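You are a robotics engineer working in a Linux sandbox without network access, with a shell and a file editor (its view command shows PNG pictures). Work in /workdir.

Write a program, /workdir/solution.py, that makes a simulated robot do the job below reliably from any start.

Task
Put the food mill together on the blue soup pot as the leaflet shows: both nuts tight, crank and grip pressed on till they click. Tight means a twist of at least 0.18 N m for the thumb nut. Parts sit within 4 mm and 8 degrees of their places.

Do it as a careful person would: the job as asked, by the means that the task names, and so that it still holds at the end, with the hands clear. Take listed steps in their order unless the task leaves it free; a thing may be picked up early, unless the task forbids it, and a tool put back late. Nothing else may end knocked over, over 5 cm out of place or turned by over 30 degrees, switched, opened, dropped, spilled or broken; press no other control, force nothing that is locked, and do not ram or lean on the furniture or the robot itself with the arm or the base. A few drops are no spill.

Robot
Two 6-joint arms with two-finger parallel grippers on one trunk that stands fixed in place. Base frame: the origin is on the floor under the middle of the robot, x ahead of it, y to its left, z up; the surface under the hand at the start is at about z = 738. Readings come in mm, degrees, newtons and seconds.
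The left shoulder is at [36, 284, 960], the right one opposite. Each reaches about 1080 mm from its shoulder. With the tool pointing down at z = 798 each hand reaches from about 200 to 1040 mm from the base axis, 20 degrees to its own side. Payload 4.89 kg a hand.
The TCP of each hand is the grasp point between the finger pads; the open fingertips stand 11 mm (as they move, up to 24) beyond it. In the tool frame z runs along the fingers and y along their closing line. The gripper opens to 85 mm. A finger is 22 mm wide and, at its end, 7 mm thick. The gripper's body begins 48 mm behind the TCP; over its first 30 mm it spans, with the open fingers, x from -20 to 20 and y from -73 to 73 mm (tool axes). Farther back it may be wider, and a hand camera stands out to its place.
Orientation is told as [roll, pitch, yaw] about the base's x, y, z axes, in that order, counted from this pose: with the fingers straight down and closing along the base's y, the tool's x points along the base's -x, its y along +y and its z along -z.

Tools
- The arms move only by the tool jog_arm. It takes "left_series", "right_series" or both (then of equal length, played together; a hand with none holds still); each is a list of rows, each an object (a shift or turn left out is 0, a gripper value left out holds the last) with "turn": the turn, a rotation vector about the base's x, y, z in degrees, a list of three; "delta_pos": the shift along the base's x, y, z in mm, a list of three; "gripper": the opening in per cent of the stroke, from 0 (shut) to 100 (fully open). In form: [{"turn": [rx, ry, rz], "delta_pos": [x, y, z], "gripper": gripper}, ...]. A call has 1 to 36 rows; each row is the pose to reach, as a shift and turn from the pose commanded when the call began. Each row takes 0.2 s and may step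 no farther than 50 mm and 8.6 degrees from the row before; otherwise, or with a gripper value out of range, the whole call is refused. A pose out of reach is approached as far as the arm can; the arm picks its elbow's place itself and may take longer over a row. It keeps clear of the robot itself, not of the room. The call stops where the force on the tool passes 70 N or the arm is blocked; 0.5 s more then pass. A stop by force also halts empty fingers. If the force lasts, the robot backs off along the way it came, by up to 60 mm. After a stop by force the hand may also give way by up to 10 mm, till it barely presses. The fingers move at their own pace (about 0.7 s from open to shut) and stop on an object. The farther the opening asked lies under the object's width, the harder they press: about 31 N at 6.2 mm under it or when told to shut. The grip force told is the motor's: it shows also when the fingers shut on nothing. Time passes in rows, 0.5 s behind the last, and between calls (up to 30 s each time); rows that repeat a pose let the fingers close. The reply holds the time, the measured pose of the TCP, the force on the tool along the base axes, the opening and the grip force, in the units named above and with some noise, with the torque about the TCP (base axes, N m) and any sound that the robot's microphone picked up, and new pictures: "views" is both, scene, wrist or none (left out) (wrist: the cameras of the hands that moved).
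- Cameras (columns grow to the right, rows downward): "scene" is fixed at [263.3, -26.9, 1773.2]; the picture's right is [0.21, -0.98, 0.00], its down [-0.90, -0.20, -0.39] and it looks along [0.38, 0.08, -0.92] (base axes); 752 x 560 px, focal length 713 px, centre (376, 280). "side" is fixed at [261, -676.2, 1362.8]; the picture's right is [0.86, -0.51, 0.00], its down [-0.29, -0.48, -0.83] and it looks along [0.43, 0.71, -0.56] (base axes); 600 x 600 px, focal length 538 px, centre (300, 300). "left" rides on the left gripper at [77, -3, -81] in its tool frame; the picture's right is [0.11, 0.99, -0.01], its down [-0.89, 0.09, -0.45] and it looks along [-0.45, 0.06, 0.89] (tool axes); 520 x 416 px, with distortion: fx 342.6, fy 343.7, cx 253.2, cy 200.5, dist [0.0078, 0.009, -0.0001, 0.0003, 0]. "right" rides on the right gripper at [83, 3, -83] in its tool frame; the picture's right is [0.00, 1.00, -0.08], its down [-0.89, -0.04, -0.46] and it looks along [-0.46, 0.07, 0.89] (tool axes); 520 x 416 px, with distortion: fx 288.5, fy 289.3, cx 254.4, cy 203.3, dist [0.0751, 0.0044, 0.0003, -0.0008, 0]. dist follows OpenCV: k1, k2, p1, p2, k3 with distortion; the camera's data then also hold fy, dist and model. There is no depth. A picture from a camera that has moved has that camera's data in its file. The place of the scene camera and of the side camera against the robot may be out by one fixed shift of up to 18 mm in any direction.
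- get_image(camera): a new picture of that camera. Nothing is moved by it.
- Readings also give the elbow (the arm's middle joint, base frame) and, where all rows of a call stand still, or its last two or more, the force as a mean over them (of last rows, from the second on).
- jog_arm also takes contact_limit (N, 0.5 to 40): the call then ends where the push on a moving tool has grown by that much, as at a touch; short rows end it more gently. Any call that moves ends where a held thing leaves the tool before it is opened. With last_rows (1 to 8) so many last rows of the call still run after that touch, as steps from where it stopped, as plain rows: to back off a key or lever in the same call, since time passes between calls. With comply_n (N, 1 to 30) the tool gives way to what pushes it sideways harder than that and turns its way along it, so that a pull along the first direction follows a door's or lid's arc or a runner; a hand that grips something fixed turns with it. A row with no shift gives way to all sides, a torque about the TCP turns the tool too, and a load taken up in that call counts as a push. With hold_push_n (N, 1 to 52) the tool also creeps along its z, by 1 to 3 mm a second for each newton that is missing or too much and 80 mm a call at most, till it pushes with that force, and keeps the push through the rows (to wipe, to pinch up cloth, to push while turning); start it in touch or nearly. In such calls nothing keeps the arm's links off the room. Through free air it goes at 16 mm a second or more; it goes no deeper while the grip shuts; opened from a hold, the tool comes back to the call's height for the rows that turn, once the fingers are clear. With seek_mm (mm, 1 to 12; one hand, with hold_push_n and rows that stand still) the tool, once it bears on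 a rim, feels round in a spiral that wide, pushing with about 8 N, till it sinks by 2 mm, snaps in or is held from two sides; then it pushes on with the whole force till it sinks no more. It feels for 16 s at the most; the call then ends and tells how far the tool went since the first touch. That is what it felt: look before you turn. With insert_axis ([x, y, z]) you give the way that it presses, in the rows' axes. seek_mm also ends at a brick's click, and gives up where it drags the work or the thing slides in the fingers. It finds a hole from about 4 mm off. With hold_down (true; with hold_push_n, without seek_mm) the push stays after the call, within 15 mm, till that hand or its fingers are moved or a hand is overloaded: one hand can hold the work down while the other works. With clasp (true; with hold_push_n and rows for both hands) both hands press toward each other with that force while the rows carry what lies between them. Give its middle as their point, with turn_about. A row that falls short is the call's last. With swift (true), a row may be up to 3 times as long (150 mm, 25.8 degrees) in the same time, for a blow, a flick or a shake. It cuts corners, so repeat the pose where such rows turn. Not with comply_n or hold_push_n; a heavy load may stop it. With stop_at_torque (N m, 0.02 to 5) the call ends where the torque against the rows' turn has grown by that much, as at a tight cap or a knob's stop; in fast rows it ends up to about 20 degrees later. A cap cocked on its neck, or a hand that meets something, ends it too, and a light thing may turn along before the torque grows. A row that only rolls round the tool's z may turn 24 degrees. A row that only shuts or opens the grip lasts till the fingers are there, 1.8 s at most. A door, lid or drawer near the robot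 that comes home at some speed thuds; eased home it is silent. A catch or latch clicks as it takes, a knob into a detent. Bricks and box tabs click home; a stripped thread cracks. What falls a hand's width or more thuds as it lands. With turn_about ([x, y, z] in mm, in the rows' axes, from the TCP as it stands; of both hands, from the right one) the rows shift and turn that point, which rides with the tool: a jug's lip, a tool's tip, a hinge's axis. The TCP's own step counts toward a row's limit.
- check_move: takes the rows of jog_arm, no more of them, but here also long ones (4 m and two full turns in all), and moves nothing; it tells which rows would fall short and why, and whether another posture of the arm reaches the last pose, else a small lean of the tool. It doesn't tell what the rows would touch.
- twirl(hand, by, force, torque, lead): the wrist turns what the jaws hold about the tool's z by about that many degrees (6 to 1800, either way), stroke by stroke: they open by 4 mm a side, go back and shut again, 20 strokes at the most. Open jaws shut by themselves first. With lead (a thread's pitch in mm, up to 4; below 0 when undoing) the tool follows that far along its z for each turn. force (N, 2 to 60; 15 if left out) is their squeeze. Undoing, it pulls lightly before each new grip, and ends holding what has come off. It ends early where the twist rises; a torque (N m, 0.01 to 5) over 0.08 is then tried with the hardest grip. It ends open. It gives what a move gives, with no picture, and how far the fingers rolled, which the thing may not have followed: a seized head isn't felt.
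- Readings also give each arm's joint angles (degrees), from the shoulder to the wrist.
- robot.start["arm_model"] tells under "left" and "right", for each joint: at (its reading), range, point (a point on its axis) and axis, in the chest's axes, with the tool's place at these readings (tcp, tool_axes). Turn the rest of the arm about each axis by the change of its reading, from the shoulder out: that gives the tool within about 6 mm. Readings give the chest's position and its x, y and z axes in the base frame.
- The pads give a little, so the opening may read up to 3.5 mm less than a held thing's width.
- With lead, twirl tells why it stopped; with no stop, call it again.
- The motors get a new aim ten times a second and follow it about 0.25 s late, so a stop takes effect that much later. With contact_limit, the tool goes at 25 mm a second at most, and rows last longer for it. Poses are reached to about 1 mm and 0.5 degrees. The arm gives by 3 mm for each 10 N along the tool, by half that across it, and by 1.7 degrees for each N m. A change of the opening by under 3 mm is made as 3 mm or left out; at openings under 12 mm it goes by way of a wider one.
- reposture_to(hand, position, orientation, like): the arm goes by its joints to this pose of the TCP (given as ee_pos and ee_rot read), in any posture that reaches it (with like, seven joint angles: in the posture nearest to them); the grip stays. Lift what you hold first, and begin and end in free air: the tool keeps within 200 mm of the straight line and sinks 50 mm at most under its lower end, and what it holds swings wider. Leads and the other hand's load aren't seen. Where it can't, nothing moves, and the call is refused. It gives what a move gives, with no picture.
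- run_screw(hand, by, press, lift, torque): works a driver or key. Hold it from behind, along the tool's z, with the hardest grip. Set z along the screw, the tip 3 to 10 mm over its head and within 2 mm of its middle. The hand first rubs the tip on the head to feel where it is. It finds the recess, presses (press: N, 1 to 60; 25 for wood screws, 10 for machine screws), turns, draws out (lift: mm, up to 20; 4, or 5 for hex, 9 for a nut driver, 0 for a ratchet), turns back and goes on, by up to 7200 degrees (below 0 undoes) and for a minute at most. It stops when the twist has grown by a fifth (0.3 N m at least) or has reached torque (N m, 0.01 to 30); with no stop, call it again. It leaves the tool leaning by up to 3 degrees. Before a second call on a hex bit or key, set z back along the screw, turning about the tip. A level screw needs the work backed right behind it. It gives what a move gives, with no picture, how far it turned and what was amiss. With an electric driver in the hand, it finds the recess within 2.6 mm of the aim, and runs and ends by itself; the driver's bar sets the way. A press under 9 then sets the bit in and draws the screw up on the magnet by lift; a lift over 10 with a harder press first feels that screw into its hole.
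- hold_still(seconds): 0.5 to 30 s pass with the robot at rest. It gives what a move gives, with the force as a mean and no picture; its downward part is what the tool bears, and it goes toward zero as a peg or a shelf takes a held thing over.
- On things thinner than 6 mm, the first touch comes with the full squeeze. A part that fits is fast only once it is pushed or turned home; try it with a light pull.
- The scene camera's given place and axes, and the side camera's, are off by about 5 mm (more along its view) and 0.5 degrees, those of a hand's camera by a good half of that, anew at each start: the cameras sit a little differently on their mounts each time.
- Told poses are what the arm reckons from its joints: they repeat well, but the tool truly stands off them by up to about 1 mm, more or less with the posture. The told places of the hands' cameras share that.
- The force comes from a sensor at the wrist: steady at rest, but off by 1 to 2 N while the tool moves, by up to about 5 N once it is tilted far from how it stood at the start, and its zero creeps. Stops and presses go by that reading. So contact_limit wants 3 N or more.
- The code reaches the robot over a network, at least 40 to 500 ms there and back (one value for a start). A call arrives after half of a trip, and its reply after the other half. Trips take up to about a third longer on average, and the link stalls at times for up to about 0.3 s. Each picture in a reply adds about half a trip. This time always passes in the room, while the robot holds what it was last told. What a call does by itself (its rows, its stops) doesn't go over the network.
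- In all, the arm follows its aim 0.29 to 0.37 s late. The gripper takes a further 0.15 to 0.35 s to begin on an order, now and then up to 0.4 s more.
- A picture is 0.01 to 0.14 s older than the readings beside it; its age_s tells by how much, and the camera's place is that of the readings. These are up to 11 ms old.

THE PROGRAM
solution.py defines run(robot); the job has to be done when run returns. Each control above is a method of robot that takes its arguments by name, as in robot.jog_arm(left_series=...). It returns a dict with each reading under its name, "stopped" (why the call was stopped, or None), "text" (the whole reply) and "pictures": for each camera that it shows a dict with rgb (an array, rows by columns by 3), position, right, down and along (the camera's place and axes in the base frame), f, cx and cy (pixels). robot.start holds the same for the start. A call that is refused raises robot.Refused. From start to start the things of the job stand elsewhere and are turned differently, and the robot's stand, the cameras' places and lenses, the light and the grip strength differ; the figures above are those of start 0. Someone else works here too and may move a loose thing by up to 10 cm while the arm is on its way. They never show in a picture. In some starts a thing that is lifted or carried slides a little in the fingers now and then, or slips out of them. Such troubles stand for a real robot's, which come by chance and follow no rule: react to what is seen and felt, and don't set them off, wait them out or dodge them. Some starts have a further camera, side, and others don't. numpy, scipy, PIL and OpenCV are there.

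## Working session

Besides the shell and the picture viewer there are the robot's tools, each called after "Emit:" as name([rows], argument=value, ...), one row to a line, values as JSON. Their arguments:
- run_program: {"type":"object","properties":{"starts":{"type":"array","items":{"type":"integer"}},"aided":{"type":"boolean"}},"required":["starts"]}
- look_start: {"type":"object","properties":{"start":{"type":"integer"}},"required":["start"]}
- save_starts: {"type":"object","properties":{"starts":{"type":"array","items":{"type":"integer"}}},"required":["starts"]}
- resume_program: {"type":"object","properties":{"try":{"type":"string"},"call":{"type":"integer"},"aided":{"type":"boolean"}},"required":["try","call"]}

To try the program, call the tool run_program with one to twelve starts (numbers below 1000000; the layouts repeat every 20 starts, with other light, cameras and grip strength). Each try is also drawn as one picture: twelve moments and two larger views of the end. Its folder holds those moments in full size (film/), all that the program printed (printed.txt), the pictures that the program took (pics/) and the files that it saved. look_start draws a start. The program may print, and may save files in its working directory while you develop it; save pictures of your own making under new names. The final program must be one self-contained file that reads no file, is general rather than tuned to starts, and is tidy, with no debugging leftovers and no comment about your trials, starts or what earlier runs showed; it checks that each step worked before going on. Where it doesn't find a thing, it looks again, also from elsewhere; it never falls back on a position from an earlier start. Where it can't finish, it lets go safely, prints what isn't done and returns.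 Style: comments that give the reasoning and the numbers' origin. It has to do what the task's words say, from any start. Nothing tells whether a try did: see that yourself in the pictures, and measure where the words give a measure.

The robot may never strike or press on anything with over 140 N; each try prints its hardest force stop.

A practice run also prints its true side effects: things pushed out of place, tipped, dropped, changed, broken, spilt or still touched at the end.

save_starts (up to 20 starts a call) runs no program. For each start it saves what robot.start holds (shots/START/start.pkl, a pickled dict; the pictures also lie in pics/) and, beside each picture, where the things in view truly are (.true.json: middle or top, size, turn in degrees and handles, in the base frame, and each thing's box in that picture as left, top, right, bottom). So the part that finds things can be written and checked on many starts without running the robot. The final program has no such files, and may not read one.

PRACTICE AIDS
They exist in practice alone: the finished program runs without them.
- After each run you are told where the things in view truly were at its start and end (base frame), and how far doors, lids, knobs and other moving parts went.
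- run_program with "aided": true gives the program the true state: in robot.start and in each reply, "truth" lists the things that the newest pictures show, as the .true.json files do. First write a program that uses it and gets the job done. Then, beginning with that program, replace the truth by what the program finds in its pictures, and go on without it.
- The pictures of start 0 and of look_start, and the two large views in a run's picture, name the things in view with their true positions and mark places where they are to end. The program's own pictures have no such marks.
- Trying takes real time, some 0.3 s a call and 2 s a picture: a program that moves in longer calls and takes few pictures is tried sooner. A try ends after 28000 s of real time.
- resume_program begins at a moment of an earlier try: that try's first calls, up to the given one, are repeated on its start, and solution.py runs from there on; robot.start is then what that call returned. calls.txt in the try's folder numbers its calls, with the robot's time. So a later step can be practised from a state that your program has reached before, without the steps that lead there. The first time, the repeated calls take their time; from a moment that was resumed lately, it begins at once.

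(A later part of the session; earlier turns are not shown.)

```bash
cd /workdir && cat src/40_parts.py
```

```text
# --------------------------------------------------------------------------
# Finding and measuring parts: a coarse search with sketches of their
# outlines, then a least-squares fit of the whole outline in several views.
# --------------------------------------------------------------------------

COLOURS = {'pot': 'grey', 'hopper': 'grey', 'disc': 'speckled', 'paddle': 'grey', 'spring': 'speckled',
           'bar': 'black', 'nut': 'brass', 'crank': 'grey', 'grip': 'red'}

# Turns about the upright that the search tries, so that no outline is off by more than 4 mm.
# The round parts are found in any turn, and their handles and blades afterwards.
YAWS = {'bar': range(0, 180, 5), 'crank': range(0, 360, 12), 'grip': range(0, 360, 20)}
# How the parts lie on a level top, as turns from upright. The first is the usual way.
RESTS = {'pot': [0 * Y], 'hopper': [0 * Y], 'disc': [0 * Y, 156 * Y, 180 * Y], 'paddle': [0 * Y, 9 * X + 115 * Y],
         'spring': [0 * Y, 90 * Y], 'bar': [0 * Y], 'nut': [0 * Y, 90 * Y, 180 * Y],
         'crank': [0 * Y, 6 * Y + 90 * X, 6 * Y - 90 * X, 180 * X], 'grip': [82 * Y, 0 * Y]}
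EITHER_WAY_UP = ('spring', 'bar')

# Verdicts: worth a closer look; good enough from afar; more than a look-alike gets from close by; no better to be had.
LIKELY, SURE, CERTAIN, PLAIN = 0.45, 0.55, 0.61, 0.7


class Part:
    def __init__(self, kind, T, scale):
        self.kind, self.mesh, self.T, self.scale = kind, MESHES[kind], T, scale
        self.ripple = 4.3 if kind == 'spring' else 0  # its coils lie so far apart

    def posed(self, T):
        return Part(self.kind, T, self.scale)

    def at(self, points):
        return apply(self.T, np.multiply(points, self.scale))

    def local(self, points):
        return apply(inv(self.T), points) / self.scale

    @property
    def centre(self):
        return self.at(self.mesh.centre)

    @property
    def radius(self):
        return self.mesh.radius * self.scale

    @property
    def cloud(self):
        return self.at(self.mesh.cloud)

    @property
    def bottom(self):
        return self.cloud[:, 2].min()

    @property
    def top(self):
        return self.cloud[:, 2].max()

    @property
    def tilt(self):
        return angle_between(self.T[:3, 2], Z)

    @property
    def tint(self):
        return 'plain' if self.kind == 'disc' and self.T[2, 2] < 0 else COLOURS[self.kind]  # its holes show only on top

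    def sample(self):
        """A few points of the part's upper side, to judge how much of it a camera would see."""
        return self.at(self.mesh.sketch(self.local(self.centre + 400 * Z))[0][::2])

    def hides(self, eye, points):
        hidden = norm(np.cross(self.centre - eye, unit(points - eye))) < self.radius
        if hidden.any():
            hidden[hidden] = self.mesh.hides(self.local(eye), self.local(points[hidden]))
        return hidden

    def edges(self, view, others=()):
        """The outline as far as the view shows it: points, tangents, lengths, and its share of the whole."""
        index = self.mesh.outline(self.local(view.eye))
        points = self.at(self.mesh.marks[index])
        tangents = self.mesh.tangents[index] @ self.T[:3, :3].T
        lengths = self.mesh.lengths[index] * norm(np.cross(tangents, unit(points - view.eye)))
        shown = view.sees(points)
        for other in others:
            shown &= ~other.hides(view.eye, points)
        return points[shown], tangents[shown], lengths[shown], lengths[shown].sum() / lengths.sum()

    def support(self, view, others=()):
        """The share of the shown outline that has an edge under it, and the share that is shown."""
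        points, tangents, lengths, shown = self.edges(view, others)
        if shown < 0.05:
            return 0.0, 0.0
        _, offsets, weights = view.match(points, tangents, 2, self.ripple)
        return np.average(np.sqrt(weights) * (1 - offsets ** 2 / 8), weights=lengths), shown

    def likeness(self, view, shifts, slack, every=1):
        """How much the view looks like the part moved by each shift, and how much of it would show."""
        marks, tangents, _ = (a[::every] for a in self.mesh.sketch(self.local(view.eye)))
        points = self.at(marks)
        ways = view.directions(points, tangents @ self.T[:3, :3].T)
        cells = view.cells(points, shifts)
        pixels = max(slack * view.K[0, 0] / norm(self.centre - view.eye), 1.6)
        along, athwart = (np.maximum(1 - np.float32(view.edge_distance[(w % BINS, *cells)]) ** 2 / pixels ** 2, 0)
                          for w in (ways, ways + BINS // 2))
        shown = view.usable[cells]
        # Edges athwart the outline count against it: in clutter there are edges in every direction.
        shape = ((along - 0.4 * athwart) * shown).sum(1) / np.maximum(shown.sum(1), 0.7 * len(marks))
        return shape * self.colour(view, shifts, every), shown.mean(1)

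    def colour(self, view, shifts, every=1):
        """How well the part's colour fills its outline under each shift; glints and shade are allowed for."""
        cells = view.cells(self.at(self.mesh.sketch(self.local(view.eye))[2][::every]), shifts)
        shown = np.float32(view.usable[cells])
        return ramp((view.tints[self.tint][cells] * shown).sum(1) / (shown.sum(1) + 0.1), -0.15, 0.7)


def fit(part, views, shift, turn, others=(), reaches=(5, 4, 3, 2, 2), axes=np.eye(3), about=None,
        calibrate=None):
    """Move the part till its outline lies on the edges in all views.

    `shift` and `turn` tell how far the pose given may be off, along and about each of the `axes`; they
    cross in the part's centre, or in `about`. With an arm to `calibrate`, the kit's scale and that
    camera's seat are fitted too.
    """
    part, total = part.posed(part.T), np.zeros(13)
    pivot = part.mesh.centre if about is None else part.local(about)
    free = np.r_[0.05, 2, 2, 5, 0.3, 0.3, 0.3] if calibrate else np.zeros(7)  # as the task tells them
    spans = np.r_[np.broadcast_to(shift, 3), np.broadcast_to(turn, 3), free]
    for reach in reaches:
        rows, offsets, weights = [np.zeros((0, 13))], [[]], [[]]
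        for view in views:
            points, tangents, lengths, shown = part.edges(view, others)
            if shown < 0.05:
                continue
            gains, offset, weight = view.match(points, tangents, reach, part.ripple)
            camera = view.T[:3, :3]
            rows.append(np.c_[gains @ axes, np.radians(np.cross(points - part.at(pivot), gains)) @ axes,
                              ((points - part.T[:3, 3]) * gains).sum(1),
                              -gains @ camera, np.radians(np.cross(gains, points - view.eye)) @ camera])
            offsets.append(offset)
            weights.append(weight * lengths / 3)  # a clear edge 3 mm long is good to about a pixel
        J, offsets, weights = (np.concatenate(a) for a in (rows, offsets, weights))
        J, step = J * spans, np.zeros(13)
        for leeway in np.array([0.7, 0.4, 0.25]) * reach:
            trust = weights / (1 + ((offsets - J @ step) / leeway) ** 2)
            step = np.linalg.solve(J.T * trust @ J + np.eye(13), J.T @ (trust * offsets) - total)
        total += step
        step = step * spans
        part.T = shifted(turned(part.T, axes @ step[3:6], part.at(pivot)), axes @ step[:3])
        if calibrate:
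            part.scale *= 1 + step[6]
            change = pose(step[7:10], rot(step[10:]))
            calibrate.mount_error = calibrate.mount_error @ change
    return part


def best_turn(parts, views, span):
    """The turn about the first part's axis, up to `span` either way, that lays the parts best on edges.

    Round rims cannot tell it, and they would hold a fit at the wrong turn. So only the bar and
    what stands out of the rims (82 from the axis) count: handles, ears and studs.
    """
    turns = np.arange(-span, span + 0.1, 0.5)
    scores = -0.5 * abs(turns)
    for view, part in itertools.product(views, parts):
        mesh = part.mesh
        index = mesh.outline(part.local(view.eye))
        index = index[(norm(mesh.marks[index, :2]) > 82) | (part.kind == 'bar')]
        for k, turn in enumerate(turns):
            trial = part.posed(turned(part.T, Z * turn, parts[0].T[:3, 3]))
            points = trial.at(mesh.marks[index])
            cells = view.cells(points)
            ways = view.directions(points, mesh.tangents[index] @ trial.T[:3, :3].T)
            hits = np.maximum(1 - np.float32(view.edge_distance[(ways, *cells)]) ** 2 / 7, 0)
            scores[k] += ((hits - 0.3) * view.usable[cells]) @ mesh.lengths[index]  # 0.3 come by chance
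    return turns[scores.argmax()]


def backing(part, views, others):
    """The share of the outline that has edges under it, and how many whole outlines the views show."""
    shares, shown = np.transpose([part.support(view, others) for view in views])
    return shares @ shown / (shown.sum() + 1e-6), shown.sum()


def verdict(part, views, others=()):
    """0 to 1: how sure the views together are that the part is there."""
    marks, weights = [], []
    for view in views:
        share, shown = part.support(view, others)
        if shown > 0.15:
            marks.append(share * part.colour(view, np.zeros((1, 3)))[0])
            weights.append(shown)
    return np.dot(marks, weights) / max(sum(weights) + 0.1, 0.8)


def best_match(matches):
    return max(matches, key=lambda match: match[0])


def scan(part, view, yaws, near):
    """The likeliest poses in one view of a part that lies as this one does, as (score, part)."""
    height, width = view.usable.shape
    ends = view.on_level([(0, 0), (width, 0), (0, height), (width, height)], part.centre[2])
    ends = np.clip(ends, view.eye - 400, view.eye + 400) if near is None else near + [[-45], [45]]
    spots = np.mgrid[[slice(ends[:, k].min(), ends[:, k].max(), 3) for k in (0, 1)]].reshape(2, -1).T
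    spots = np.insert(spots, 2, part.centre[2], axis=1)
    cells = view.cells(spots)
    if part.kind in ('pot', 'hopper'):  # hollow: their middles tell nothing
        spots = spots[cv2.dilate(view.usable, np.ones((61, 61)))[cells] * cells[0] * cells[1] > 0]
    else:
        coloured = cv2.blur(np.float32(view.tints[part.tint]) * view.usable, (11, 11))
        near_edge = view.edge_distance[(slice(None), *cells)].min(0) * norm(spots - view.eye) < 16 * view.K[0, 0]
        spots = spots[(coloured[cells] > 0.35) & near_edge & view.sees(spots)]
    found = []
    size = max(0.27 * (view.eye - part.centre)[2], 45)  # one sketch serves for 15 degrees of view
    tiles = ((spots - ends.min(0)) // size) @ [1000, 1, 0]
    for here in [spots[tiles == tile] for tile in np.unique(tiles)]:
        middle = here.mean(0)
        for yaw in yaws:
            trial = part.posed(shifted(turned(part.T, Z * yaw, part.centre), middle - part.centre))
            shifts = here - middle
            shifts = shifts[np.argsort(-trial.likeness(view, shifts, 4.5, every=4)[0])[:40]]
            scores = trial.likeness(view, shifts, 4.5)[0]
            found.append((scores.max(), trial.posed(shifted(trial.T, shifts[scores.argmax()]))))
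    return found


def settle(part, views, table):
    """Take a rough pose close enough for `fit`, by trying ever smaller shifts and turns."""
    views = sorted((v for v in views if v.sees(part.cloud).mean() > 0.4),
                   key=lambda v: norm(v.eye - part.centre))[:4]
    rng = np.random.default_rng(0)

    def best_of(poses, size, slack):
        shifts = np.r_[np.zeros((1, 3)), rng.normal(0, size, (120, 3))]
        results = []
        for trial in map(part.posed, poses):
            scores, shown = np.transpose([trial.likeness(v, shifts, slack) for v in views], (1, 0, 2))
            scores = (scores * shown).sum(0) / (shown.sum(0) + 0.01)
            foot = trial.bottom + shifts[:, 2] - table
            scores -= 0.02 * np.maximum(abs(foot - 5) - 7, 0)  # it rests on the table or on a board
            results.append((scores.max(), shifted(trial.T, shifts[scores.argmax()])))
        return part.posed(max(results, key=lambda r: r[0])[1])

    if not views:
        return part
    for size in (4.0, 3.0, 2.0, 1.2):
        if part.kind in ('pot', 'hopper', 'paddle') and size > 1.5:
            part = best_of([part.T @ upright(0, yaw) for yaw in range(0, 360, 6)], size / 2, 1 + size)
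        sway = np.degrees(2.2 * size / part.radius) * (Z if part.kind == 'pot' else np.ones(3))
        turns = rng.normal(0, 1, (28, 3)) * sway * np.linspace(0, 1, 28)[:, None] ** 0.5
        part = best_of([turned(part.T, turn, part.cloud.mean(0)) for turn in turns], size, 0.7 + 0.7 * size)
    return part


def measure(part, views, others=()):
    """Fit a loose part both as lying flat and as leaning, as it may on a board's edge.

    Outlines tell a small lean poorly, so flat wins unless a lean fits clearly better.
    """
    if part.kind in EITHER_WAY_UP and part.T[:3, 2] @ (Z - 0.3 * X) < 0:  # the upper or nearer end counts as the top
        part = part.posed(turned(part.T, 180 * part.T[:3, 0], part.centre))
    lean = swing(Z, part.T[:3, 2])
    rest = min((norm(turn) for turn in RESTS[part.kind]), key=lambda tilt: abs(tilt - part.tilt))
    flat, half = (part.posed(turned(part.T, k * unit(lean) * (rest - part.tilt), part.centre)) for k in (1, 0.5))
    flat = fit(flat, views, 5, (0.2, 0.2, 10), others)
    if part.kind == 'bar':  # it leans only lengthwise, and its black flanks would feign a roll
        fits = [flat, fit(flat, views, 5, (0.1, 10, 10), others, (9, 6, 4, 3, 2), flat.T[:3, :3])]
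    else:
        fits = [flat] + [fit(p, views, 5, 10, others, (3, 3, 2, 2)) for p in (flat, half, part)]
    marks = [verdict(p, views, others) for p in fits]
    best = np.argmax(marks) if max(marks) > marks[0] + (0.1 if part.ripple else 0.02) else 0
    return marks[best], fits[best]


def right_way_up(nut, views, others):
    """Tell which face of a flat-lying nut is up.

    Its wheel fits either way. With the collar up the model has a third more outline, and
    faint at that: it keeps 0.9 of the other's verdict where the collar is, 0.7 where not.
    """
    flipped = nut.posed(turned(nut.T, 180 * nut.T[:3, 0], nut.at([0, 0, 9.5])))
    up, down = (measure(p, views, others) for p in sorted((nut, flipped), key=lambda p: p.tilt))
    return down[1] if down[0] > 0.8 * up[0] else up[1]


def pierced(disc, views):
    """Only its holes tell the disc in the hopper from the hopper's bare ledge, which has the same outline."""
    points = disc.at(lathe([(20, 2.7)])[0])
    return np.concatenate([[0]] + [v.tints['speckled'][v.cells(points)][v.sees(points)] for v in views]).mean() > 0.8


def resting(part, turn, level):
    """The part, turned from upright, with its lowest point on the level."""
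    part = part.posed(pose(0, rot(turn)))
    return part.posed(shifted(part.T, Z * (level - part.bottom)))


def overlap(part, other):
    """Whether two parts would take up the same room."""
    if norm(part.centre - other.centre) > part.radius + other.radius:
        return False
    return np.mean(cKDTree(other.cloud[:, :2]).query(part.cloud[:, :2])[0] < 3) > 0.5


def attitudes(kind):
    """Turns from upright, some 35 degrees apart, for a part that may lie in any way."""
    turns = [0 * Y, 180 * Y]
    for tilt, count in ((30, 5), (60, 9), (90, 12), (120, 9), (150, 5)):
        turns += [tilt * rot(Z * 360 * k / count)[1] for k in range(count if kind in ('crank', 'bar') else 1)]
    return turns


def search(kind, scales, views, level, others=(), turns=(0 * Y,), plausible=lambda part: True, near=None):
    """The best plausible match in the views for a kind of part that lies on a level, as (verdict, part)."""
    found = []
    for scale, turn, view in itertools.product(scales, turns, views):
        model = resting(Part(kind, np.eye(4), scale), turn, level + 6)
        found += scan(model, view, YAWS.get(kind, range(0, 360, 15 if norm(turn) % 180 else 240)), near)
    best, tried = (0.0, None), []
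    for _, part in sorted(found, key=lambda f: -f[0]):
        if any(norm(part.centre - t.centre) < 10 and gap(part.T, t.T)[1] < 130
               and abs(part.tilt - t.tilt) < 45 for t in tried) or not plausible(part):
            continue
        tried.append(part)
        mark, part = measure(settle(part, views, level), views, others)
        if mark > best[0] and plausible(part):
            best = mark, part
        if len(tried) >= (min(1 + len(turns), 6) if best[0] > PLAIN else 8):
            break
    return best
```

```bash
cd /workdir && cat src/50_arm.py src/70_plan.py
```

```text
# --------------------------------------------------------------------------
# Arms
# --------------------------------------------------------------------------

DOWN = np.diag([-1.0, 1.0, -1.0])  # the tool's axes at roll = pitch = yaw = 0
STROKE = 85.0
EMPTY = 1.2  # fingers shut farther than this hold nothing: the thinnest hold is the hopper's 3 mm wall
# From the robot's arm model: TCP to wrist, wrist to the forearm's end along and across
# the arm's plane. Upper arm and forearm make 817; 808 keeps the elbow bent by 17 degrees.
HAND_LENGTH, WRIST_ALONG, WRIST_ACROSS, STRETCH = 242.0, 100.0, 134.0, 808.0
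ROLL_LIMIT = 168.0  # the last joint ends at 175
JOINT_RADIUS = 80.0  # the wrist joints' housings stand out by 60 to 70


class Setback(Exception):
    """A step went wrong in a way that a fresh look may mend."""


def fingertip(width):
    """How far the tips stand beyond the TCP: they swing on 57 mm links, from 10 to 24 mm."""
    return np.sqrt(57 ** 2 - (width / 2 - 5) ** 2) - 33.2


def hand_boxes(width):
    """The hand as boxes (low corner, high corner) in the tool frame, fingers first."""
    inner, tip = width / 2, fingertip(width)
    finger = np.array([[(-11, inner, tip - 10), (11, inner + 9, tip)],
                       [(-11, inner, tip - 38), (11, inner + 15, tip - 10)],
                       [(-19, inner, -60), (19, inner + 34, tip - 38)]])
    mirrored = np.sort(finger * [1, -1, 1], axis=1)
    rest = [[(-20, -73, -100), (20, 73, -48)], [(-40, -40, -190), (40, 40, -70)],
            [(40, -25, -125), (105, 25, -68)]]  # knuckles, body, camera
    return np.concatenate([finger, mirrored, rest])


def corners(boxes):
    return np.stack([boxes[:, pick, [0, 1, 2]] for pick in itertools.product((0, 1), repeat=3)], 1)


class Arm:
    def __init__(self, robot, side):
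        self.robot, self.side = robot, side
        self.sign = 1 if side == 'left' else -1
        self.base = np.add(robot.start['chest position'], robot.start['arm_model'][side]['point'][0])
        self.heard = []
        self.read(robot.start)
        self.aim = self.T
        picture = robot.start['pictures'][side]
        self.mount = inv(self.T) @ self.told_camera(picture)
        self.mount_error = np.eye(4)  # in the camera's own frame; found on the pot
        self.white = None  # the worktop's colour in this camera
        self.held = None  # the part in the fingers, posed in the tool's frame
        self.taken_at = None  # the tool's pose when it took that part
        self.seen_at = None  # and when the camera last saw that part
        self.barred = []  # poses that the hand failed to get to
        self.tried = []  # poses at which it has gone for a part; a second try is better made another way
        self.view = self.view_of(picture)
        self.park = pose([310, 300 * self.sign, self.base[2] + 110], DOWN)

    def read(self, reply):
        def value(name):
            return np.array(reply[f'{self.side}_{name}'], float)
        axes = Rotation.from_euler('xyz', value('ee_rot'), degrees=True).as_matrix() @ DOWN
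        self.T = pose(value('ee_pos'), axes)
        self.force, self.torque, self.width = value('ft_force'), value('torque'), float(value('width'))
        if reply.get('heard'):
            self.heard.append(str(reply['heard']))
        return reply['stopped']

    def load_at(self, T):
        return self.held.posed(T @ self.held.T)

    # ---- camera

    @staticmethod
    def told_camera(picture):
        axes = np.c_[picture['right'], picture['down'], picture['along']]
        return pose(picture['position'], Rotation.from_matrix(axes).as_matrix())

    def look(self):
        self.view = self.view_of(self.robot.get_image(camera=self.side)['pictures'][self.side])
        if self.held:
            self.remeasure_held()
        return self.view

    def remeasure_held(self):
        """Find how the part sits in the fingers now, and blank it out of the view.

        One picture tells distance poorly. But once the part has settled between the pads, it can
        only swivel about their closing line or slide along them, mostly the way that it hung, and
        the hopper can sag. The longer or the odder a slide, the better it has to fit.
        """
        part, views, line = self.load_at(self.T), [self.view], self.T[:3, 1]
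        pads = apply(self.T, Z * (fingertip(self.width) - 7))
        settling = self.seen_at is None or part.kind == 'hopper'
        play, sag = (0.6, 4 if part.kind == 'hopper' else 1.5) if settling else (0.04, 0.2)
        swivel, doubt = 10, 0.012
        if part.kind in ('spring', 'grip'):  # held at their middles they don't turn, though their outlines may feign it
            sag, swivel, doubt = sag / 3, 0.3, 0.03
        stays = fit(part, views, (play, play, play / 4), (sag, 2 * sag, sag), axes=self.T[:3, :3], about=pads)
        matches = [(stays.support(self.view)[0], stays)]
        hung = self.T[:3, :3] @ (self.taken_at if self.seen_at is None else self.seen_at)[2, :3]
        for way, oddness in ((Z, 0), (hung, 0), (np.cross(line, pads - self.view.eye), 0.15)):
            level = unit(np.cross(line, way))
            slid = fit(part, views, (play / 2, play, 6), (sag, swivel, sag), (), (18, 14, 10, 7, 5, 3, 2, 2),
                       axes=np.c_[level, line, np.cross(level, line)], about=pads)
            matches.append((slid.support(self.view)[0] - oddness - doubt * (3 + norm(slid.centre - part.centre)), slid))
        part = best_match(matches)[1]
        self.held.T, self.seen_at = inv(self.T) @ part.T, self.T
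        self.view = self.view.without(part.at(part.mesh.faces))

    def preview(self, T):
        """The last view, carried to a tool pose: it tells what would be in sight from there."""
        return View(None, self.view.usable, self.view.K, T @ self.mount, self)

    def view_of(self, picture):
        K = np.array([[picture['f'], 0, picture['cx']],
                      [0, picture.get('fy', picture['f']), picture['cy']], [0, 0, 1]])
        lens = np.array(picture.get('dist', np.zeros(5)), float)
        rgb = cv2.undistort(np.ascontiguousarray(picture['rgb']), K, lens)
        usable = np.uint8(cv2.undistort(np.full(rgb.shape[:2], 255, np.uint8), K, lens) == 255)
        view = View(rgb, usable, K, self.told_camera(picture), self)
        return view.without(apply(self.T, corners(hand_boxes(self.width)[:7])))

    def viewpoint(self, target, distance, yaw, pitch, roll=0.0):
        """The tool pose that has the target in the middle of the picture."""
        axes = rot(Z * yaw) @ rot(X * roll) @ rot(Y * pitch) @ DOWN
        return pose(target - axes @ apply(self.mount, Z * distance), axes)

    # ---- kinematics

    def posture(self, T):
        """For a tool pose: shoulder-to-wrist distance, last joint's angle, the wrist's three joints."""
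        wrist = T[:3, 3] - HAND_LENGTH * T[:3, 2]
        out = wrist - self.base
        aside = np.degrees(np.arcsin(min(WRIST_ACROSS / norm(out[:2]), 1)))
        across = rot(Z * (bearing(out) + self.sign * aside)) @ Y
        along = unit(np.cross(T[:3, 2], across))
        middle = wrist - WRIST_ALONG * along
        end = middle + self.sign * WRIST_ACROSS * across
        roll = np.degrees(np.arctan2(-along @ T[:3, 1], -along @ T[:3, 0]))
        return norm(end - self.base), roll, np.array([wrist, middle, end])

    def strain(self, T):
        """A cost for the pose: it grows toward the joints' limits and across the other arm's side."""
        stretch, roll, joints = self.posture(T)
        flat_wrist = abs(unit(joints[2] - joints[1]) @ T[:3, 2])  # the wrist is singular at 1
        across = -self.sign * T[1, 3]
        from_parked = level_gap(np.r_[joints, [T[:3, 3]]], self.park[:3, 3] * [1, -1, 1]).min()
        if (not 260 < stretch <= STRETCH or abs(roll) > ROLL_LIMIT or flat_wrist > 0.8 or across > 300
                or from_parked < 250 or any(np.less(gap(T, B), (60, 25)).all() for B in self.barred)):
            return np.inf
        return (8 * ramp(stretch, STRETCH - 25, STRETCH) + abs(roll) / 60 + 5 * ramp(abs(roll), 140, ROLL_LIMIT)
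                + 6 * ramp(across, -100, 300) + angle_between(T[:3, 2], -Z) ** 2 / 250)

    def drawn_in(self, T):
        """The pose, brought level toward the shoulder as far as the reach demands."""
        for _ in range(4):
            stretch, _, joints = self.posture(T)
            T = shifted(T, unit((self.base - joints[2]) * [1, 1, 0]) * max(stretch - STRETCH - 3, 0))
        return T

    def line(self, A, B, step=35.0):
        """Rows from A to B that turn the wrist the way round that its last joint allows."""
        def split(T):
            lean = swing(-Z, T[:3, 2])
            _, roll, joints = self.posture(T)
            near = bearing(joints[2] - self.base) + roll
            return np.r_[T[:3, 3], lean, near + wrap(bearing(rot(-lean) @ -T[:3, 0]) - near)]
        a, b = split(A), split(B)
        d = b - a
        count = max(1, int(np.ceil(max(norm(d[:3]) / step, (norm(d[3:6]) + abs(d[6])) / 7.5))))
        return [self.drawn_in(pose(q[:3], rot(q[3:6]) @ rot(Z * q[6]) @ DOWN))
                for q in np.linspace(a, b, count + 1)[1:]]

    # ---- motion

    def jog(self, poses, width=None, loaded=False, **options):
        """Run through the poses; gives the reason for a stop, or None.

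        Rows count from the commanded pose, which is not told, so it is kept in `aim`. That is
        drawn toward the measured pose, unless the tool is `loaded` and so held off its aim.
        """
        for first in range(0, len(poses), 36):
            batch = poses[first:first + 36]
            rows = [{'delta_pos': (T[:3, 3] - self.aim[:3, 3]).tolist(),
                     'turn': rotvec(T[:3, :3] @ self.aim[:3, :3].T).tolist()} for T in batch]
            if width is not None:
                rows[0]['gripper'] = float(np.clip(100 * width / STROKE, 0, 100))
            stopped = self.read(self.robot.jog_arm(**{f'{self.side}_series': rows}, **options))
            self.aim = batch[-1]
            if not (stopped or loaded) and np.greater(gap(self.aim, self.T), (8, 4)).any():
                self.barred.append(poses[-1])
                stopped = f'the {self.side} arm fell short'
            if stopped:
                break
        if stopped or 'hold_push_n' in options:
            self.aim = self.T
        elif not loaded:
            self.aim = between(self.aim, self.T, 1 if np.greater(gap(self.aim, self.T), (3, 2)).any() else 0.3)
        if self.held and self.width < EMPTY:
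            raise Setback(f'the {self.held.kind} has slipped out of the fingers')
        return stopped

    def go(self, *poses, width=None, step=35.0):
        """Move through free air, on straight lines from pose to pose."""
        rows = [T for A, B in zip((self.aim, *poses), poses) for T in self.line(A, B, step)]
        stopped = self.jog(rows, width)
        if stopped:
            raise Setback(stopped)

    def feel(self, T, limit=4.0, step=3.0):
        """Move slowly toward the pose; tells whether the move was cut short, as by a touch."""
        return bool(self.jog(self.line(self.aim, T, step), contact_limit=limit))

    def fingers(self, width):
        self.jog([self.aim] * 3, width, loaded=True)

    def twirl(self, **options):
        stopped = self.read(self.robot.twirl(hand=self.side, **options))
        self.aim = self.T
        return stopped

    def rest(self, seconds=0.5):
        self.read(self.robot.hold_still(seconds=seconds))


# --------------------------------------------------------------------------
# Choosing arm and grasp
# --------------------------------------------------------------------------

# Where the pads take a part: height on its axis, how far that lies inside the pads' tips, the lowest
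# that a finger's corner may come, the part's width there, and the heights between which it has that width.
Hold = namedtuple('Hold', 'height depth floor width low high')
HOLDS = {'disc': (13, 7, 5, 14, 3, 19), 'paddle': (73, 12, 30, 10, 26, 85), 'spring': (16, 8, 3, 17.6, 0, 27),
         'bar': (5.5, 4, 1.5, 26, 0, 10), 'nut': (9.5, 6, 2.5, 26.5, 4, 15), 'crank': (10, 7, 2, 24, 0, 17.3),
         'grip': (29.5, 6.5, 0, 27.6, 24.5, 33.5)}
SPARE_TO_TAKE, SPARE_TO_LEAVE = 12.0, 8.0  # opening beyond the part's width
APPROACH = 45.0  # the last straight stretch to a part, which takes the fingers clear of it

Grasp = namedtuple('Grasp', 'T width cost', defaults=[0])  # T: the tool in the part's frame
Plan = namedtuple('Plan', 'cost arm grasp goal')


def hold_on(part):
    return Hold(*np.multiply(HOLDS[part.kind], part.scale))


def rim_grasps(part):
    """Pinches of the pot's or the hopper's wall, 19 mm deep; the hopper's slopes by 17.5 degrees."""
    radius, height, slope = (73.7, 76, 0) if part.kind == 'pot' else (78.8, 60, 17.5)
    for spin, flip, lean in itertools.product(range(0, 360, 10), (90, -90), (0, 15, -15)):
        T = (upright(0, spin) @ pose(np.multiply((radius, 0, height), part.scale), rot(Y * slope) @ rot(X * lean))
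             @ upright(0, flip) @ pose(4 * Z, DOWN))
        yield Grasp(T, 3.0, abs(lean) / 3 + 2 * (1 + np.sin(np.radians(spin))))  # best near the handle's weight


def grasps(part):
    """All ways to hold a part: turned about its axis, and leaning about the fingers' closing line."""
    if part.kind not in HOLDS:
        yield from rim_grasps(part)
        return
    hold = hold_on(part)
    up, floor, offsets = Z, hold.floor, [0 * X]
    if part.tilt > 30:  # then it is what the part lies on that the fingers have to stay above
        up, floor = part.T[2, :3], part.bottom - part.T[2, 3] + 1.5
        if part.kind == 'crank':  # on its side, only the hub's top stands clear of its arm
            offsets += [14 * Z]
    spins = np.arange(0, 360, 15) + bearing(up)
    if part.kind == 'bar':
        spins, offsets = (0, 180), [0 * X, 25 * X, -25 * X]
    leans = [lean for lean in range(-170, 181, 10) if abs(lean) <= max(50, part.tilt + 40)]
    waist = np.arange(hold.low + 0.5, hold.high)[:, None] * Z
    for spin, offset, lean, shy in itertools.product(spins, offsets, leans, (0, 2.5)):
        axes = rot(Z * spin) @ rot(Y * lean) @ DOWN
        tips = offset + Z * hold.height + (hold.depth - shy) * axes[:, 2]
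        tips += up * max(floor - tips @ up + abs(up @ axes) @ (11, hold.width / 2 + 15, 0), 0)
        across, _, beyond = ((waist + offset * X - tips) @ axes).T
        if np.sum((abs(across) < 11) & (beyond < 0)) >= 4:  # mm of it between the pads
            yield Grasp(pose(tips - fingertip(hold.width) * axes[:, 2], axes), hold.width,
                        abs(lean) / 4 + norm(offset) / 5 + 3 * shy)


def makeshift_grasps(part):
    """Pinches from any side, the narrowest first. They only serve to fetch a part out of a corner."""
    cloud = part.cloud
    middles = part.at([(0, 0, 10), (28, 0, 5), (39, 0, 5)]) if part.kind == 'crank' else [cloud.mean(0)]
    for middle, yaw, lean, roll, floor in itertools.product(middles, range(0, 360, 15), (0, 25, 45, 60, -25),
                                                            (0, 20, -20), (1.5, 1.5 + BOARD)):
        axes = rot(Z * yaw) @ rot(X * roll) @ rot(Y * lean) @ DOWN
        tips = middle + 7 * axes[:, 2]
        tips[2] = max(tips[2], part.bottom + floor + abs(axes[2]) @ (11, 22, 0))
        across, along, beyond = ((cloud - tips) @ axes).T
        along = along[(abs(across) < 11) & (beyond < 0)]
        if len(along) > 8 and 4 < np.ptp(along) < 45 and (middle - tips) @ axes[:, 2] < 2:
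            tips += axes[:, 1] * (along.min() + along.max()) / 2
            T = pose(tips - fingertip(np.ptp(along)) * axes[:, 2], axes)
            yield Grasp(inv(part.T) @ T, np.ptp(along), 4 * np.ptp(along) + abs(roll) + 2 * floor)


def pose_cost(room, arm, T, width, points, boards=NO_POINTS):
    """The cost of working at a pose, which the hand reaches from above and then along its own axis."""
    cost = arm.strain(T)
    if cost == np.inf:
        return cost
    least = room.clearance(arm, T, width, points)
    if least < 1.5:
        return np.inf
    back = T @ pose(-APPROACH * Z)
    for before in (between(T, back, 0.5), back, shifted(T, 30 * Z), shifted(back, 50 * Z)):
        if room.clearance(arm, before, width, points) < 1.5:
            return np.inf
    # Shade can pass for wood, so a board in the way makes a pose dear but does not rule it out.
    in_board = sum(depth * ramp(room.from_hand(T, width, boards - depth * Z), 2.5, 0) for depth in (2, 5))
    tries = sum(np.less(gap(T, B), (15, 15)).all() for B in arm.tried)
    return cost + 10 * ramp(least, 5, 1.5) + 20 * in_board + 5 * tries ** 2


def best_plan(room, arms, part, ways, goals, parts, boards=NO_POINTS):
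    """The cheapest of the ways to take the part and bring it to a goal, or None if none will do.

    `goals` gives the choice for a grasp, as (cost, pose) each.
    """
    with_part = room.obstacles(parts)
    without_part = room.obstacles([p for p in parts if p is not part])
    known = {}

    def place_cost(arm, T, width):
        key = arm.side, (T.round(2) + 0.0).tobytes()
        if key not in known:
            slant = angle_between((T @ arm.mount)[:3, 2], -Z)  # a camera aims best from above
            known[key] = pose_cost(room, arm, T, width + SPARE_TO_LEAVE, without_part) + 12 * ramp(slant, 40, 90)
        return known[key]

    options = [(grasp.cost + arm.strain(part.T @ grasp.T), arm, grasp) for grasp in ways for arm in arms
               if (part.T @ grasp.T)[2, 2] < -0.4]
    best = Plan(np.inf, None, None, None)
    for bound, arm, grasp in sorted(options, key=lambda option: option[0]):
        if bound >= best.cost:
            break
        to_take = grasp.cost + pose_cost(room, arm, part.T @ grasp.T, opening(grasp), with_part, boards)
        for index, (cost, goal) in enumerate(goals(grasp) if to_take < best.cost else []):
            if to_take + cost < best.cost:
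                cost += to_take + place_cost(arm, goal @ grasp.T, grasp.width)
                best = Plan(cost, arm, grasp, index) if cost < best.cost else best
    return best if best.arm else None


def opening(grasp):
    return max(grasp.width + SPARE_TO_TAKE, 22)
```

```bash
cd /workdir && cat dev/lg.sh && ls runs | tail -14 && bash dev/lg.sh 026_start168 'Trying again' 14 10 | cut -c1-220 | head -70
```

```text
#!/bin/bash
# dev/lg.sh RUN 'regex' before after : condensed log around the first match
grep -v "search\|contact_limit': 7} ->   \|twirl\|CLEAR_HANDS\|DRAW_NEARER\|0.00/0.00$" /workdir/runs/$1/log.txt | sed -e "s/: the force on the tool changed by as[a-z ]*/ /" -e "s/{'stopped.*//" -e "s/jog_arm //" -e "s/'contact_limit': //" -e "s/  */ /g" | cut -c1-150 | grep -m1 -B$3 -A$4 -E "$2"
024_start150
025_start140
026_start160
026_start161
026_start162
026_start163
026_start164
026_start165
026_start166
026_start167
026_start168
026_start169
026_start170
026_start171
 refit #114 hopper [723.3 -81.8] -105.5 d [-0.2 0. ] 0.3 0.70/1.56
 confirm 0.87/2.00 disc[724. -81.6 780.8] y30.3 t1.3
 pierced True 0.98
 built True disc[724. -81.6 778.6] y30.3 t0.0
The disc is on.
PLACE #114 t=0 cpu=52 paddle
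LOCATE #114 t=0 cpu=52 paddle[ 808.6 -464.6 743.3] y45.8 t0.0
 inspect paddle[ 807.9 -464.6 742.7] y44.5 t0.1 0.79
 follow #122 bar False d [0. 0. 0.] [0. 0. 0.] 0.03/0.21 0.08/0.30 0.07/0.40
 plan right cost 0 lean 0
TAKE #122 t=0 cpu=53 right paddle[ 807.9 -464.6 742.7] y44.5 t0.1
 follow #125 paddle True d [-0.5 0.1 1.2] [ 0. -0. 0.] 0.78/1.00
 #126 {5} -> pos [807.5, -464.4, 825.4] F [0.5, 0.0, 0.9] w 21.8 
 #128 {12} -> stopped in row 5 (right hand): the held thing left the tool; the comma pos [807.2, -464.4, 850.9] F [-0.2, 0.2, 0.0] w 0.0 
Trying again: the paddle has slipped out of the fingers.
 #130 {10} -> pos [807.2, -464.3, 871.0] F [0.1, 0.0, -0.5] w 16.0 
LOOK_AT_MILL #132 t=309 cpu=53
 refit #134 hopper [723.6 -81.5] -105.5 d [0.2 0.3] 0.0 0.82/0.88
PLACE #134 t=0 cpu=54 paddle
LOCATE #134 t=0 cpu=54 paddle[ 807.4 -464.2 733.2] y44.2 t0.2
 follow #136 bar False d [0. 0. 0.] [0. 0. 0.] 0.10/0.65
 inspect paddle[ 807.9 -464.5 742.9] y44.3 t0.1 0.82
 plan right cost 1 lean 0
TAKE #142 t=0 cpu=56 right paddle[ 807.9 -464.5 742.9] y44.3 t0.1
 follow #145 paddle True d [-0.5 0.2 1.1] [ 0. -0. 0.1] 0.78/1.00
```

```bash
cd /workdir && cat dev/debug.py && cat dev/t_insp.py && cat dev/mkset.py && cat dev/score.py
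```

```text
# ---------------- development hooks (not part of the final program)
import time as _time, pickle as _pickle, builtins as _b, traceback as _tb
np.set_printoptions(precision=1, suppress=True, linewidth=200)
_LOG = open('log.txt', 'w'); _S = dict(calls=0, t=0, depth=0, truth=[], job=None, views=[], states={})
def _log(*a, end='\n'):
    _LOG.write('%s%s' % (' '.join(map(str, a)), end)); _LOG.flush()
def print(*a, **k):
    _log(*a, **k)
    if str(a[0]).startswith(('Try', 'Giv', 'Not', 'SUM')): _b.print(*a, **k)
class _Robot:
    def __init__(s, r): s.r = r; s.start = r.start; s.Refused = r.Refused
    def __getattr__(s, n):
        def call(**k):
            _S['calls'] += 1
            o = getattr(s.r, n)(**k); _S['t'] = o.get('time_s', 0); _S['truth'] = o.get('truth', [])
            opts = {a: b for a, b in k.items() if not a.endswith('series') and a not in ('camera', 'seconds')}
            side = k.get('hand') or ('left' if 'left_series' in k else 'right')
            if opts or o['stopped'] or o.get('heard'):
                _log('      #%d %s %s -> %s %s pos %s F %s w %.1f' % (_S['calls'], n, opts, (o['stopped'] or '')[:70], o.get('heard') or '', o[side + '_ee_pos'], o[side + '_ft_force'], o[side + '_width']),
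                     {a: b for a, b in o.items() if not a.startswith(('left', 'right', 'chest')) and a not in ('text', 'pictures', 'stopped', 'time_s', 'truth', 'heard', 'note', 'how')} or '')
            return o
        return call
def _d(p): return '%s%s y%.1f t%.1f' % (p.kind, p.T[:3, 3], bearing(p.T[:3, 0]), p.tilt) if p else None
def _wrap(cls, name, before=None, after=None):
    f = getattr(cls, name) if cls else globals()[name]
    def g(*a, **k):
        pre = before(*a, **k) if before else None
        r = f(*a, **k)
        if after: after(r, pre, *a, **k)
        return r
    setattr(cls, name, g) if cls else globals().__setitem__(name, g)
def _state(job):
    return dict(built=[(p.kind, p.T, p.scale) for p in job.built], loose=[(p.kind, p.T, p.scale) for p in job.loose], done=job.done, taken_from=job.taken_from,
                room=(job.room.table, job.room.walls, job.room.points), arms=[dict(mount=a.mount, mount_error=a.mount_error, white=a.white, aim=a.aim, taken_at=a.taken_at, seen_at=a.seen_at, held=a.held and (a.held.kind, a.held.T, a.held.scale)) for a in job.arms])
def _step(name):
    def b(job, *a, **k):
        _log('%s #%d t=%.0f cpu=%.0f' % (name.upper(), _S['calls'], _S['t'], _time.process_time()), *[_d(x) if isinstance(x, Part) else x.side if isinstance(x, Arm) else x for x in a if isinstance(x, (Part, Arm, str))])
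        _S['states'][_S['calls']] = _state(job)
    return b
for _n in 'place square_up look_at_mill draw_nearer calibrate locate relay take insert screw_on press_home confirm clear_hands spot_mill put_down tighten final_check'.split():
    if hasattr(Job, _n): _wrap(Job, _n, _step(_n))
def _looked(v, pre, arm):
    v.call = _S['calls']; job = _S['job']
    _S['views'].append(dict(call=v.call, side=arm.side, png=cv2.imencode('.png', np.dstack([v.rgb, v.usable]))[1], K=v.K, told=v.told, tool=arm.T, width=arm.width, state=_state(job), truth=_S['truth']))
_wrap(Arm, 'look', None, _looked)
def _held(r, pre, arm):
    T0, v = pre; p = arm.load_at(arm.T)
    _log('    held #%d %s shift %s turn %s sup %.2f/%.2f' % (_S['calls'], p.kind, arm.held.centre - arm.held.posed(T0).centre, rotvec(arm.held.T[:3, :3] @ T0[:3, :3].T), *p.support(v)))
_wrap(Arm, 'remeasure_held', lambda arm: (arm.held.T, arm.view), _held)
def _fol(r, T0, job, part, views, *a, **k):
    sup = [part.support(v, job.others(part)) for v in views]
    if not r or part in job.built or len(views) == 1 and norm(views[0].eye - part.centre) < 200:
        _log('    follow #%d %s %s d %s %s' % (_S['calls'], part.kind, r, part.T[:3, 3] - T0[:3, 3], rotvec(part.T[:3, :3] @ T0[:3, :3].T)), *['%.2f/%.2f' % s for s in sup])
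_wrap(Job, 'follow', lambda job, part, *a, **k: part.T, _fol)
_wrap(Job, 'refit', None, lambda r, pre, job, ring, views, *a: _log('    refit #%d' % _S['calls'], ring.kind, r[0][:2, 3], '%.1f' % heading(r[0]), 'd', (r[0] - ring.T)[:2, 3], '%.1f %.2f/%.2f' % (wrap(heading(r[0]) - heading(ring.T)), *r[1:])))
_wrap(Job, 'inspect', None, lambda r, pre, job, part: _log('    inspect', _d(part), r and '%.2f' % verdict(part, r, job.others(part))))
_wrap(Job, 'confirm', None, lambda r, pre, job, arm, part, *a: _log('    built', r, _d(part)))
_wrap(Job, 'calibrate', None, lambda r, pre, job, arm, pot: _log('    calib', _d(r[0]), 's %.4f' % r[0].scale, arm.mount_error[:3, 3], '%.2f' % min(r[0].support(v)[0] for v in r[1])))
_wrap(None, 'search', None, lambda r, pre, kind, s, views, *a, **k: _log('    search', kind, len(views), '%.2f' % r[0], _d(r[1])))
_wrap(None, 'best_plan', None, lambda r, pre, *a, **k: _log('    plan', r and '%s cost %.0f lean %.0f' % (r.arm.side, r.cost, angle_between(r.grasp.T[:3, 2], -Z))))
_wrap(Job, 'start_thread', None, lambda r, pre, *a: _log('    thread', r))
_wrap(None, 'pierced', None, lambda r, pre, d, views: _log('    pierced', r, '%.2f' % np.concatenate([[0]] + [v.tints['speckled'][v.cells(q)][v.sees(q)] for q in [d.at(lathe([(20, 2.7)])[0])] for v in views]).mean()))
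_wrap(None, 'backing', None, lambda r, pre, p, *a: __import__('sys')._getframe(2).f_code.co_name == 'confirm' and _log('    confirm %.2f/%.2f' % r, _d(p)))
_wrap(Job, '__init__', lambda job, r: _S.__setitem__('job', job))
_run = run
def run(robot):
    try: _run(_Robot(robot))
    except Exception:
        _log(_tb.format_exc()); _b.print('CRASH', _tb.format_exc()[-300:])
    finally:
        _pickle.dump(dict(views=_S['views'], states=_S['states'], start={k: v for k, v in robot.start.items()}), open('views.pkl', 'wb'))
        print('SUM done %d calls %d pics %d cpu %.0f' % (_S['job'].done, _S['calls'], len(_S['views']), _time.process_time()))
"""python3 dev/t_insp.py kinds... [-v]: Bench.inspect replayed on the collected pairs"""
import sys
args=sys.argv[1:]
exec(open('/workdir/dev/lib.py').read()); np.set_printoptions(precision=0)
def cases(kinds):
    for f in sorted(glob.glob('/workdir/dev/set_*.pkl')):
        for c in pickle.load(open(f,'rb')):
            if c['kind'] not in kinds and c['name'] not in kinds: continue
            st=c['views'][1]['state']; job=Job.__new__(Job); job.built=[Part(*p) for p in st['built']]; job.loose=[Part(*p) for p in st['loose']]
            job.room=Room(st['room'][0],None,None); job.room.walls,job.room.points=st['room'][1:]; job.room.leaflet=cKDTree(job.room.points); V=[]
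            for v in c['views']:
                a=st['arms'][v['side']=='right']; im=cv2.imdecode(v['png'],-1)
                V.append(View(im[...,:3].copy(),im[...,3].copy(),v['K'],v['told'],type('A',(),a)))
            job.nearer_arm=lambda p:None; job.look_at=lambda *a,V=V,**k:V
            yield c,job,job.loose[c['j']],V
if __name__=='__main__':
    CERTAIN0=CERTAIN; CERTAIN=0; R={}; t0=time.time(); ims=[]
    for c,job,p,V in cases(args):
        ok=job.inspect(p); m=verdict(p,V,job.others(p)) if ok else 0; t=c['truth']
        if not t: R.setdefault((p.kind,'false'),[]).append('%.2f'%m+(' '+c['name'])*int(m>CERTAIN0-.04)); continue
        e=p.centre-t['centre']; dt=abs(p.tilt-t['tilt']); dt=min(dt,abs(180-p.tilt-t['tilt'])) if p.kind in('spring','bar') else dt
        usual=abs(t['tilt']-norm(RESTS[p.kind][0]))<15 or t['tilt']<15
        bad=m<CERTAIN0+.04 or dt>5 or (norm(e)>4 and p.kind not in('hopper','grip'))
        R.setdefault((p.kind,'usual' if usual else 'odd'),[]).append('%.2f'%m+(' (%s %s t%.0f/%.0f)'%(c['name'],np.int32(e.round()),p.tilt,t['tilt']) if bad else ''))
        if bad or c['name'] in args: ims+=[(draw(v,[p],2,int(min(90+5*p.radius,260))),c['name']) for v in V]
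    for k in sorted(R): print(*k,len(R[k]),':',*[x for i,x in enumerate(sorted(R[k],reverse=k[1]=='false')) if i<4 or len(x)>4])
    if ims: sheet([i for i,_ in ims[:24]],6,'/tmp/v.png',[n for _,n in ims])
    print('%.0f s'%(time.time()-t0))
"""python3 dev/mkset.py PREFIX... : collect the view pairs of all inspections, and the wide views, into dev/set_PREFIX.pkl"""
import sys,re
args=sys.argv[1:]; __name__='x'
exec(open('/workdir/dev/lib.py').read())
for pre in args:
    out=[]
    for f in sorted(glob.glob('/workdir/runs/%s*/views.pkl'%pre)):
        d=pickle.load(open(f,'rb'))['views']; last=0; n={}
        for l in open(f.replace('views.pkl','log.txt')):
            m=re.search(r'#(\d+)',l)
            if m: last=int(m.group(1))
            if l.startswith('    inspect'):
                k=l.split()[1].split('[')[0]; i=next((i for i,v in enumerate(d) if v['call']>=last),None)
                if i is None or d[i]['call']-d[i-1]['call']>4: continue
                o=np.array(l.split('[')[1].split(']')[0].split(),float); st=d[i]['state']
                j=min((j for j,p in enumerate(st['loose']) if p[0]==k),key=lambda j:norm(st['loose'][j][1][:3,3]-o),default=None)
                if j is None or len(d[i-1]['state']['loose'])!=len(st['loose']) or norm(d[i-1]['state']['loose'][j][1]-st['loose'][j][1]).max()>1e-6: continue
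                c=Part(*st['loose'][j]).centre
                t=min([t for t in d[i]['truth']+d[i-1]['truth'] if kind(t)==k],key=lambda t:norm(t['centre']-c),default=None)
                if t and norm(t['centre']-c)>45: t=None
                key=(k,tuple(np.int32(t['centre'])//4) if t else None); n[key]=n.get(key,0)+1
                if n[key]<=(3 if t else 14): out.append(dict(name='%s:%d'%(f.split('/')[-2].replace('_start','/'),d[i]['call']),kind=k,j=j,truth=t,views=[dict(v,truth=None) for v in d[i-1:i+1]]))
    pickle.dump(out,open('/workdir/dev/set_%s.pkl'%pre,'wb')); print(pre,len(out))
"""python3 dev/score.py PREFIX : last true state of each aided run, relative to the pot / hopper"""
import sys,glob,pickle
exec(open('/workdir/dev/lib.py').read()); np.set_printoptions(precision=0,suppress=True)
for f in sorted(glob.glob('/workdir/runs/%s*/views.pkl'%sys.argv[1]),key=lambda f:int(f.split('start')[1].split('/')[0])):
    L=open(f.replace('views.pkl','log.txt')).read().splitlines()
    print(f.split('/')[-2][4:],'short',' '.join(dict.fromkeys(l.split()[-1] for l in L if 'short by' in l)),'| seeks',sum('seek_mm' in l for l in L),'| conf',min([l.split()[1] for l in L if l.startswith('    confirm')],default=''),'|',' '.join('%s/%s'%(l.split()[3],l.split()[6]) for l in L if l.startswith('The mill is')))
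```

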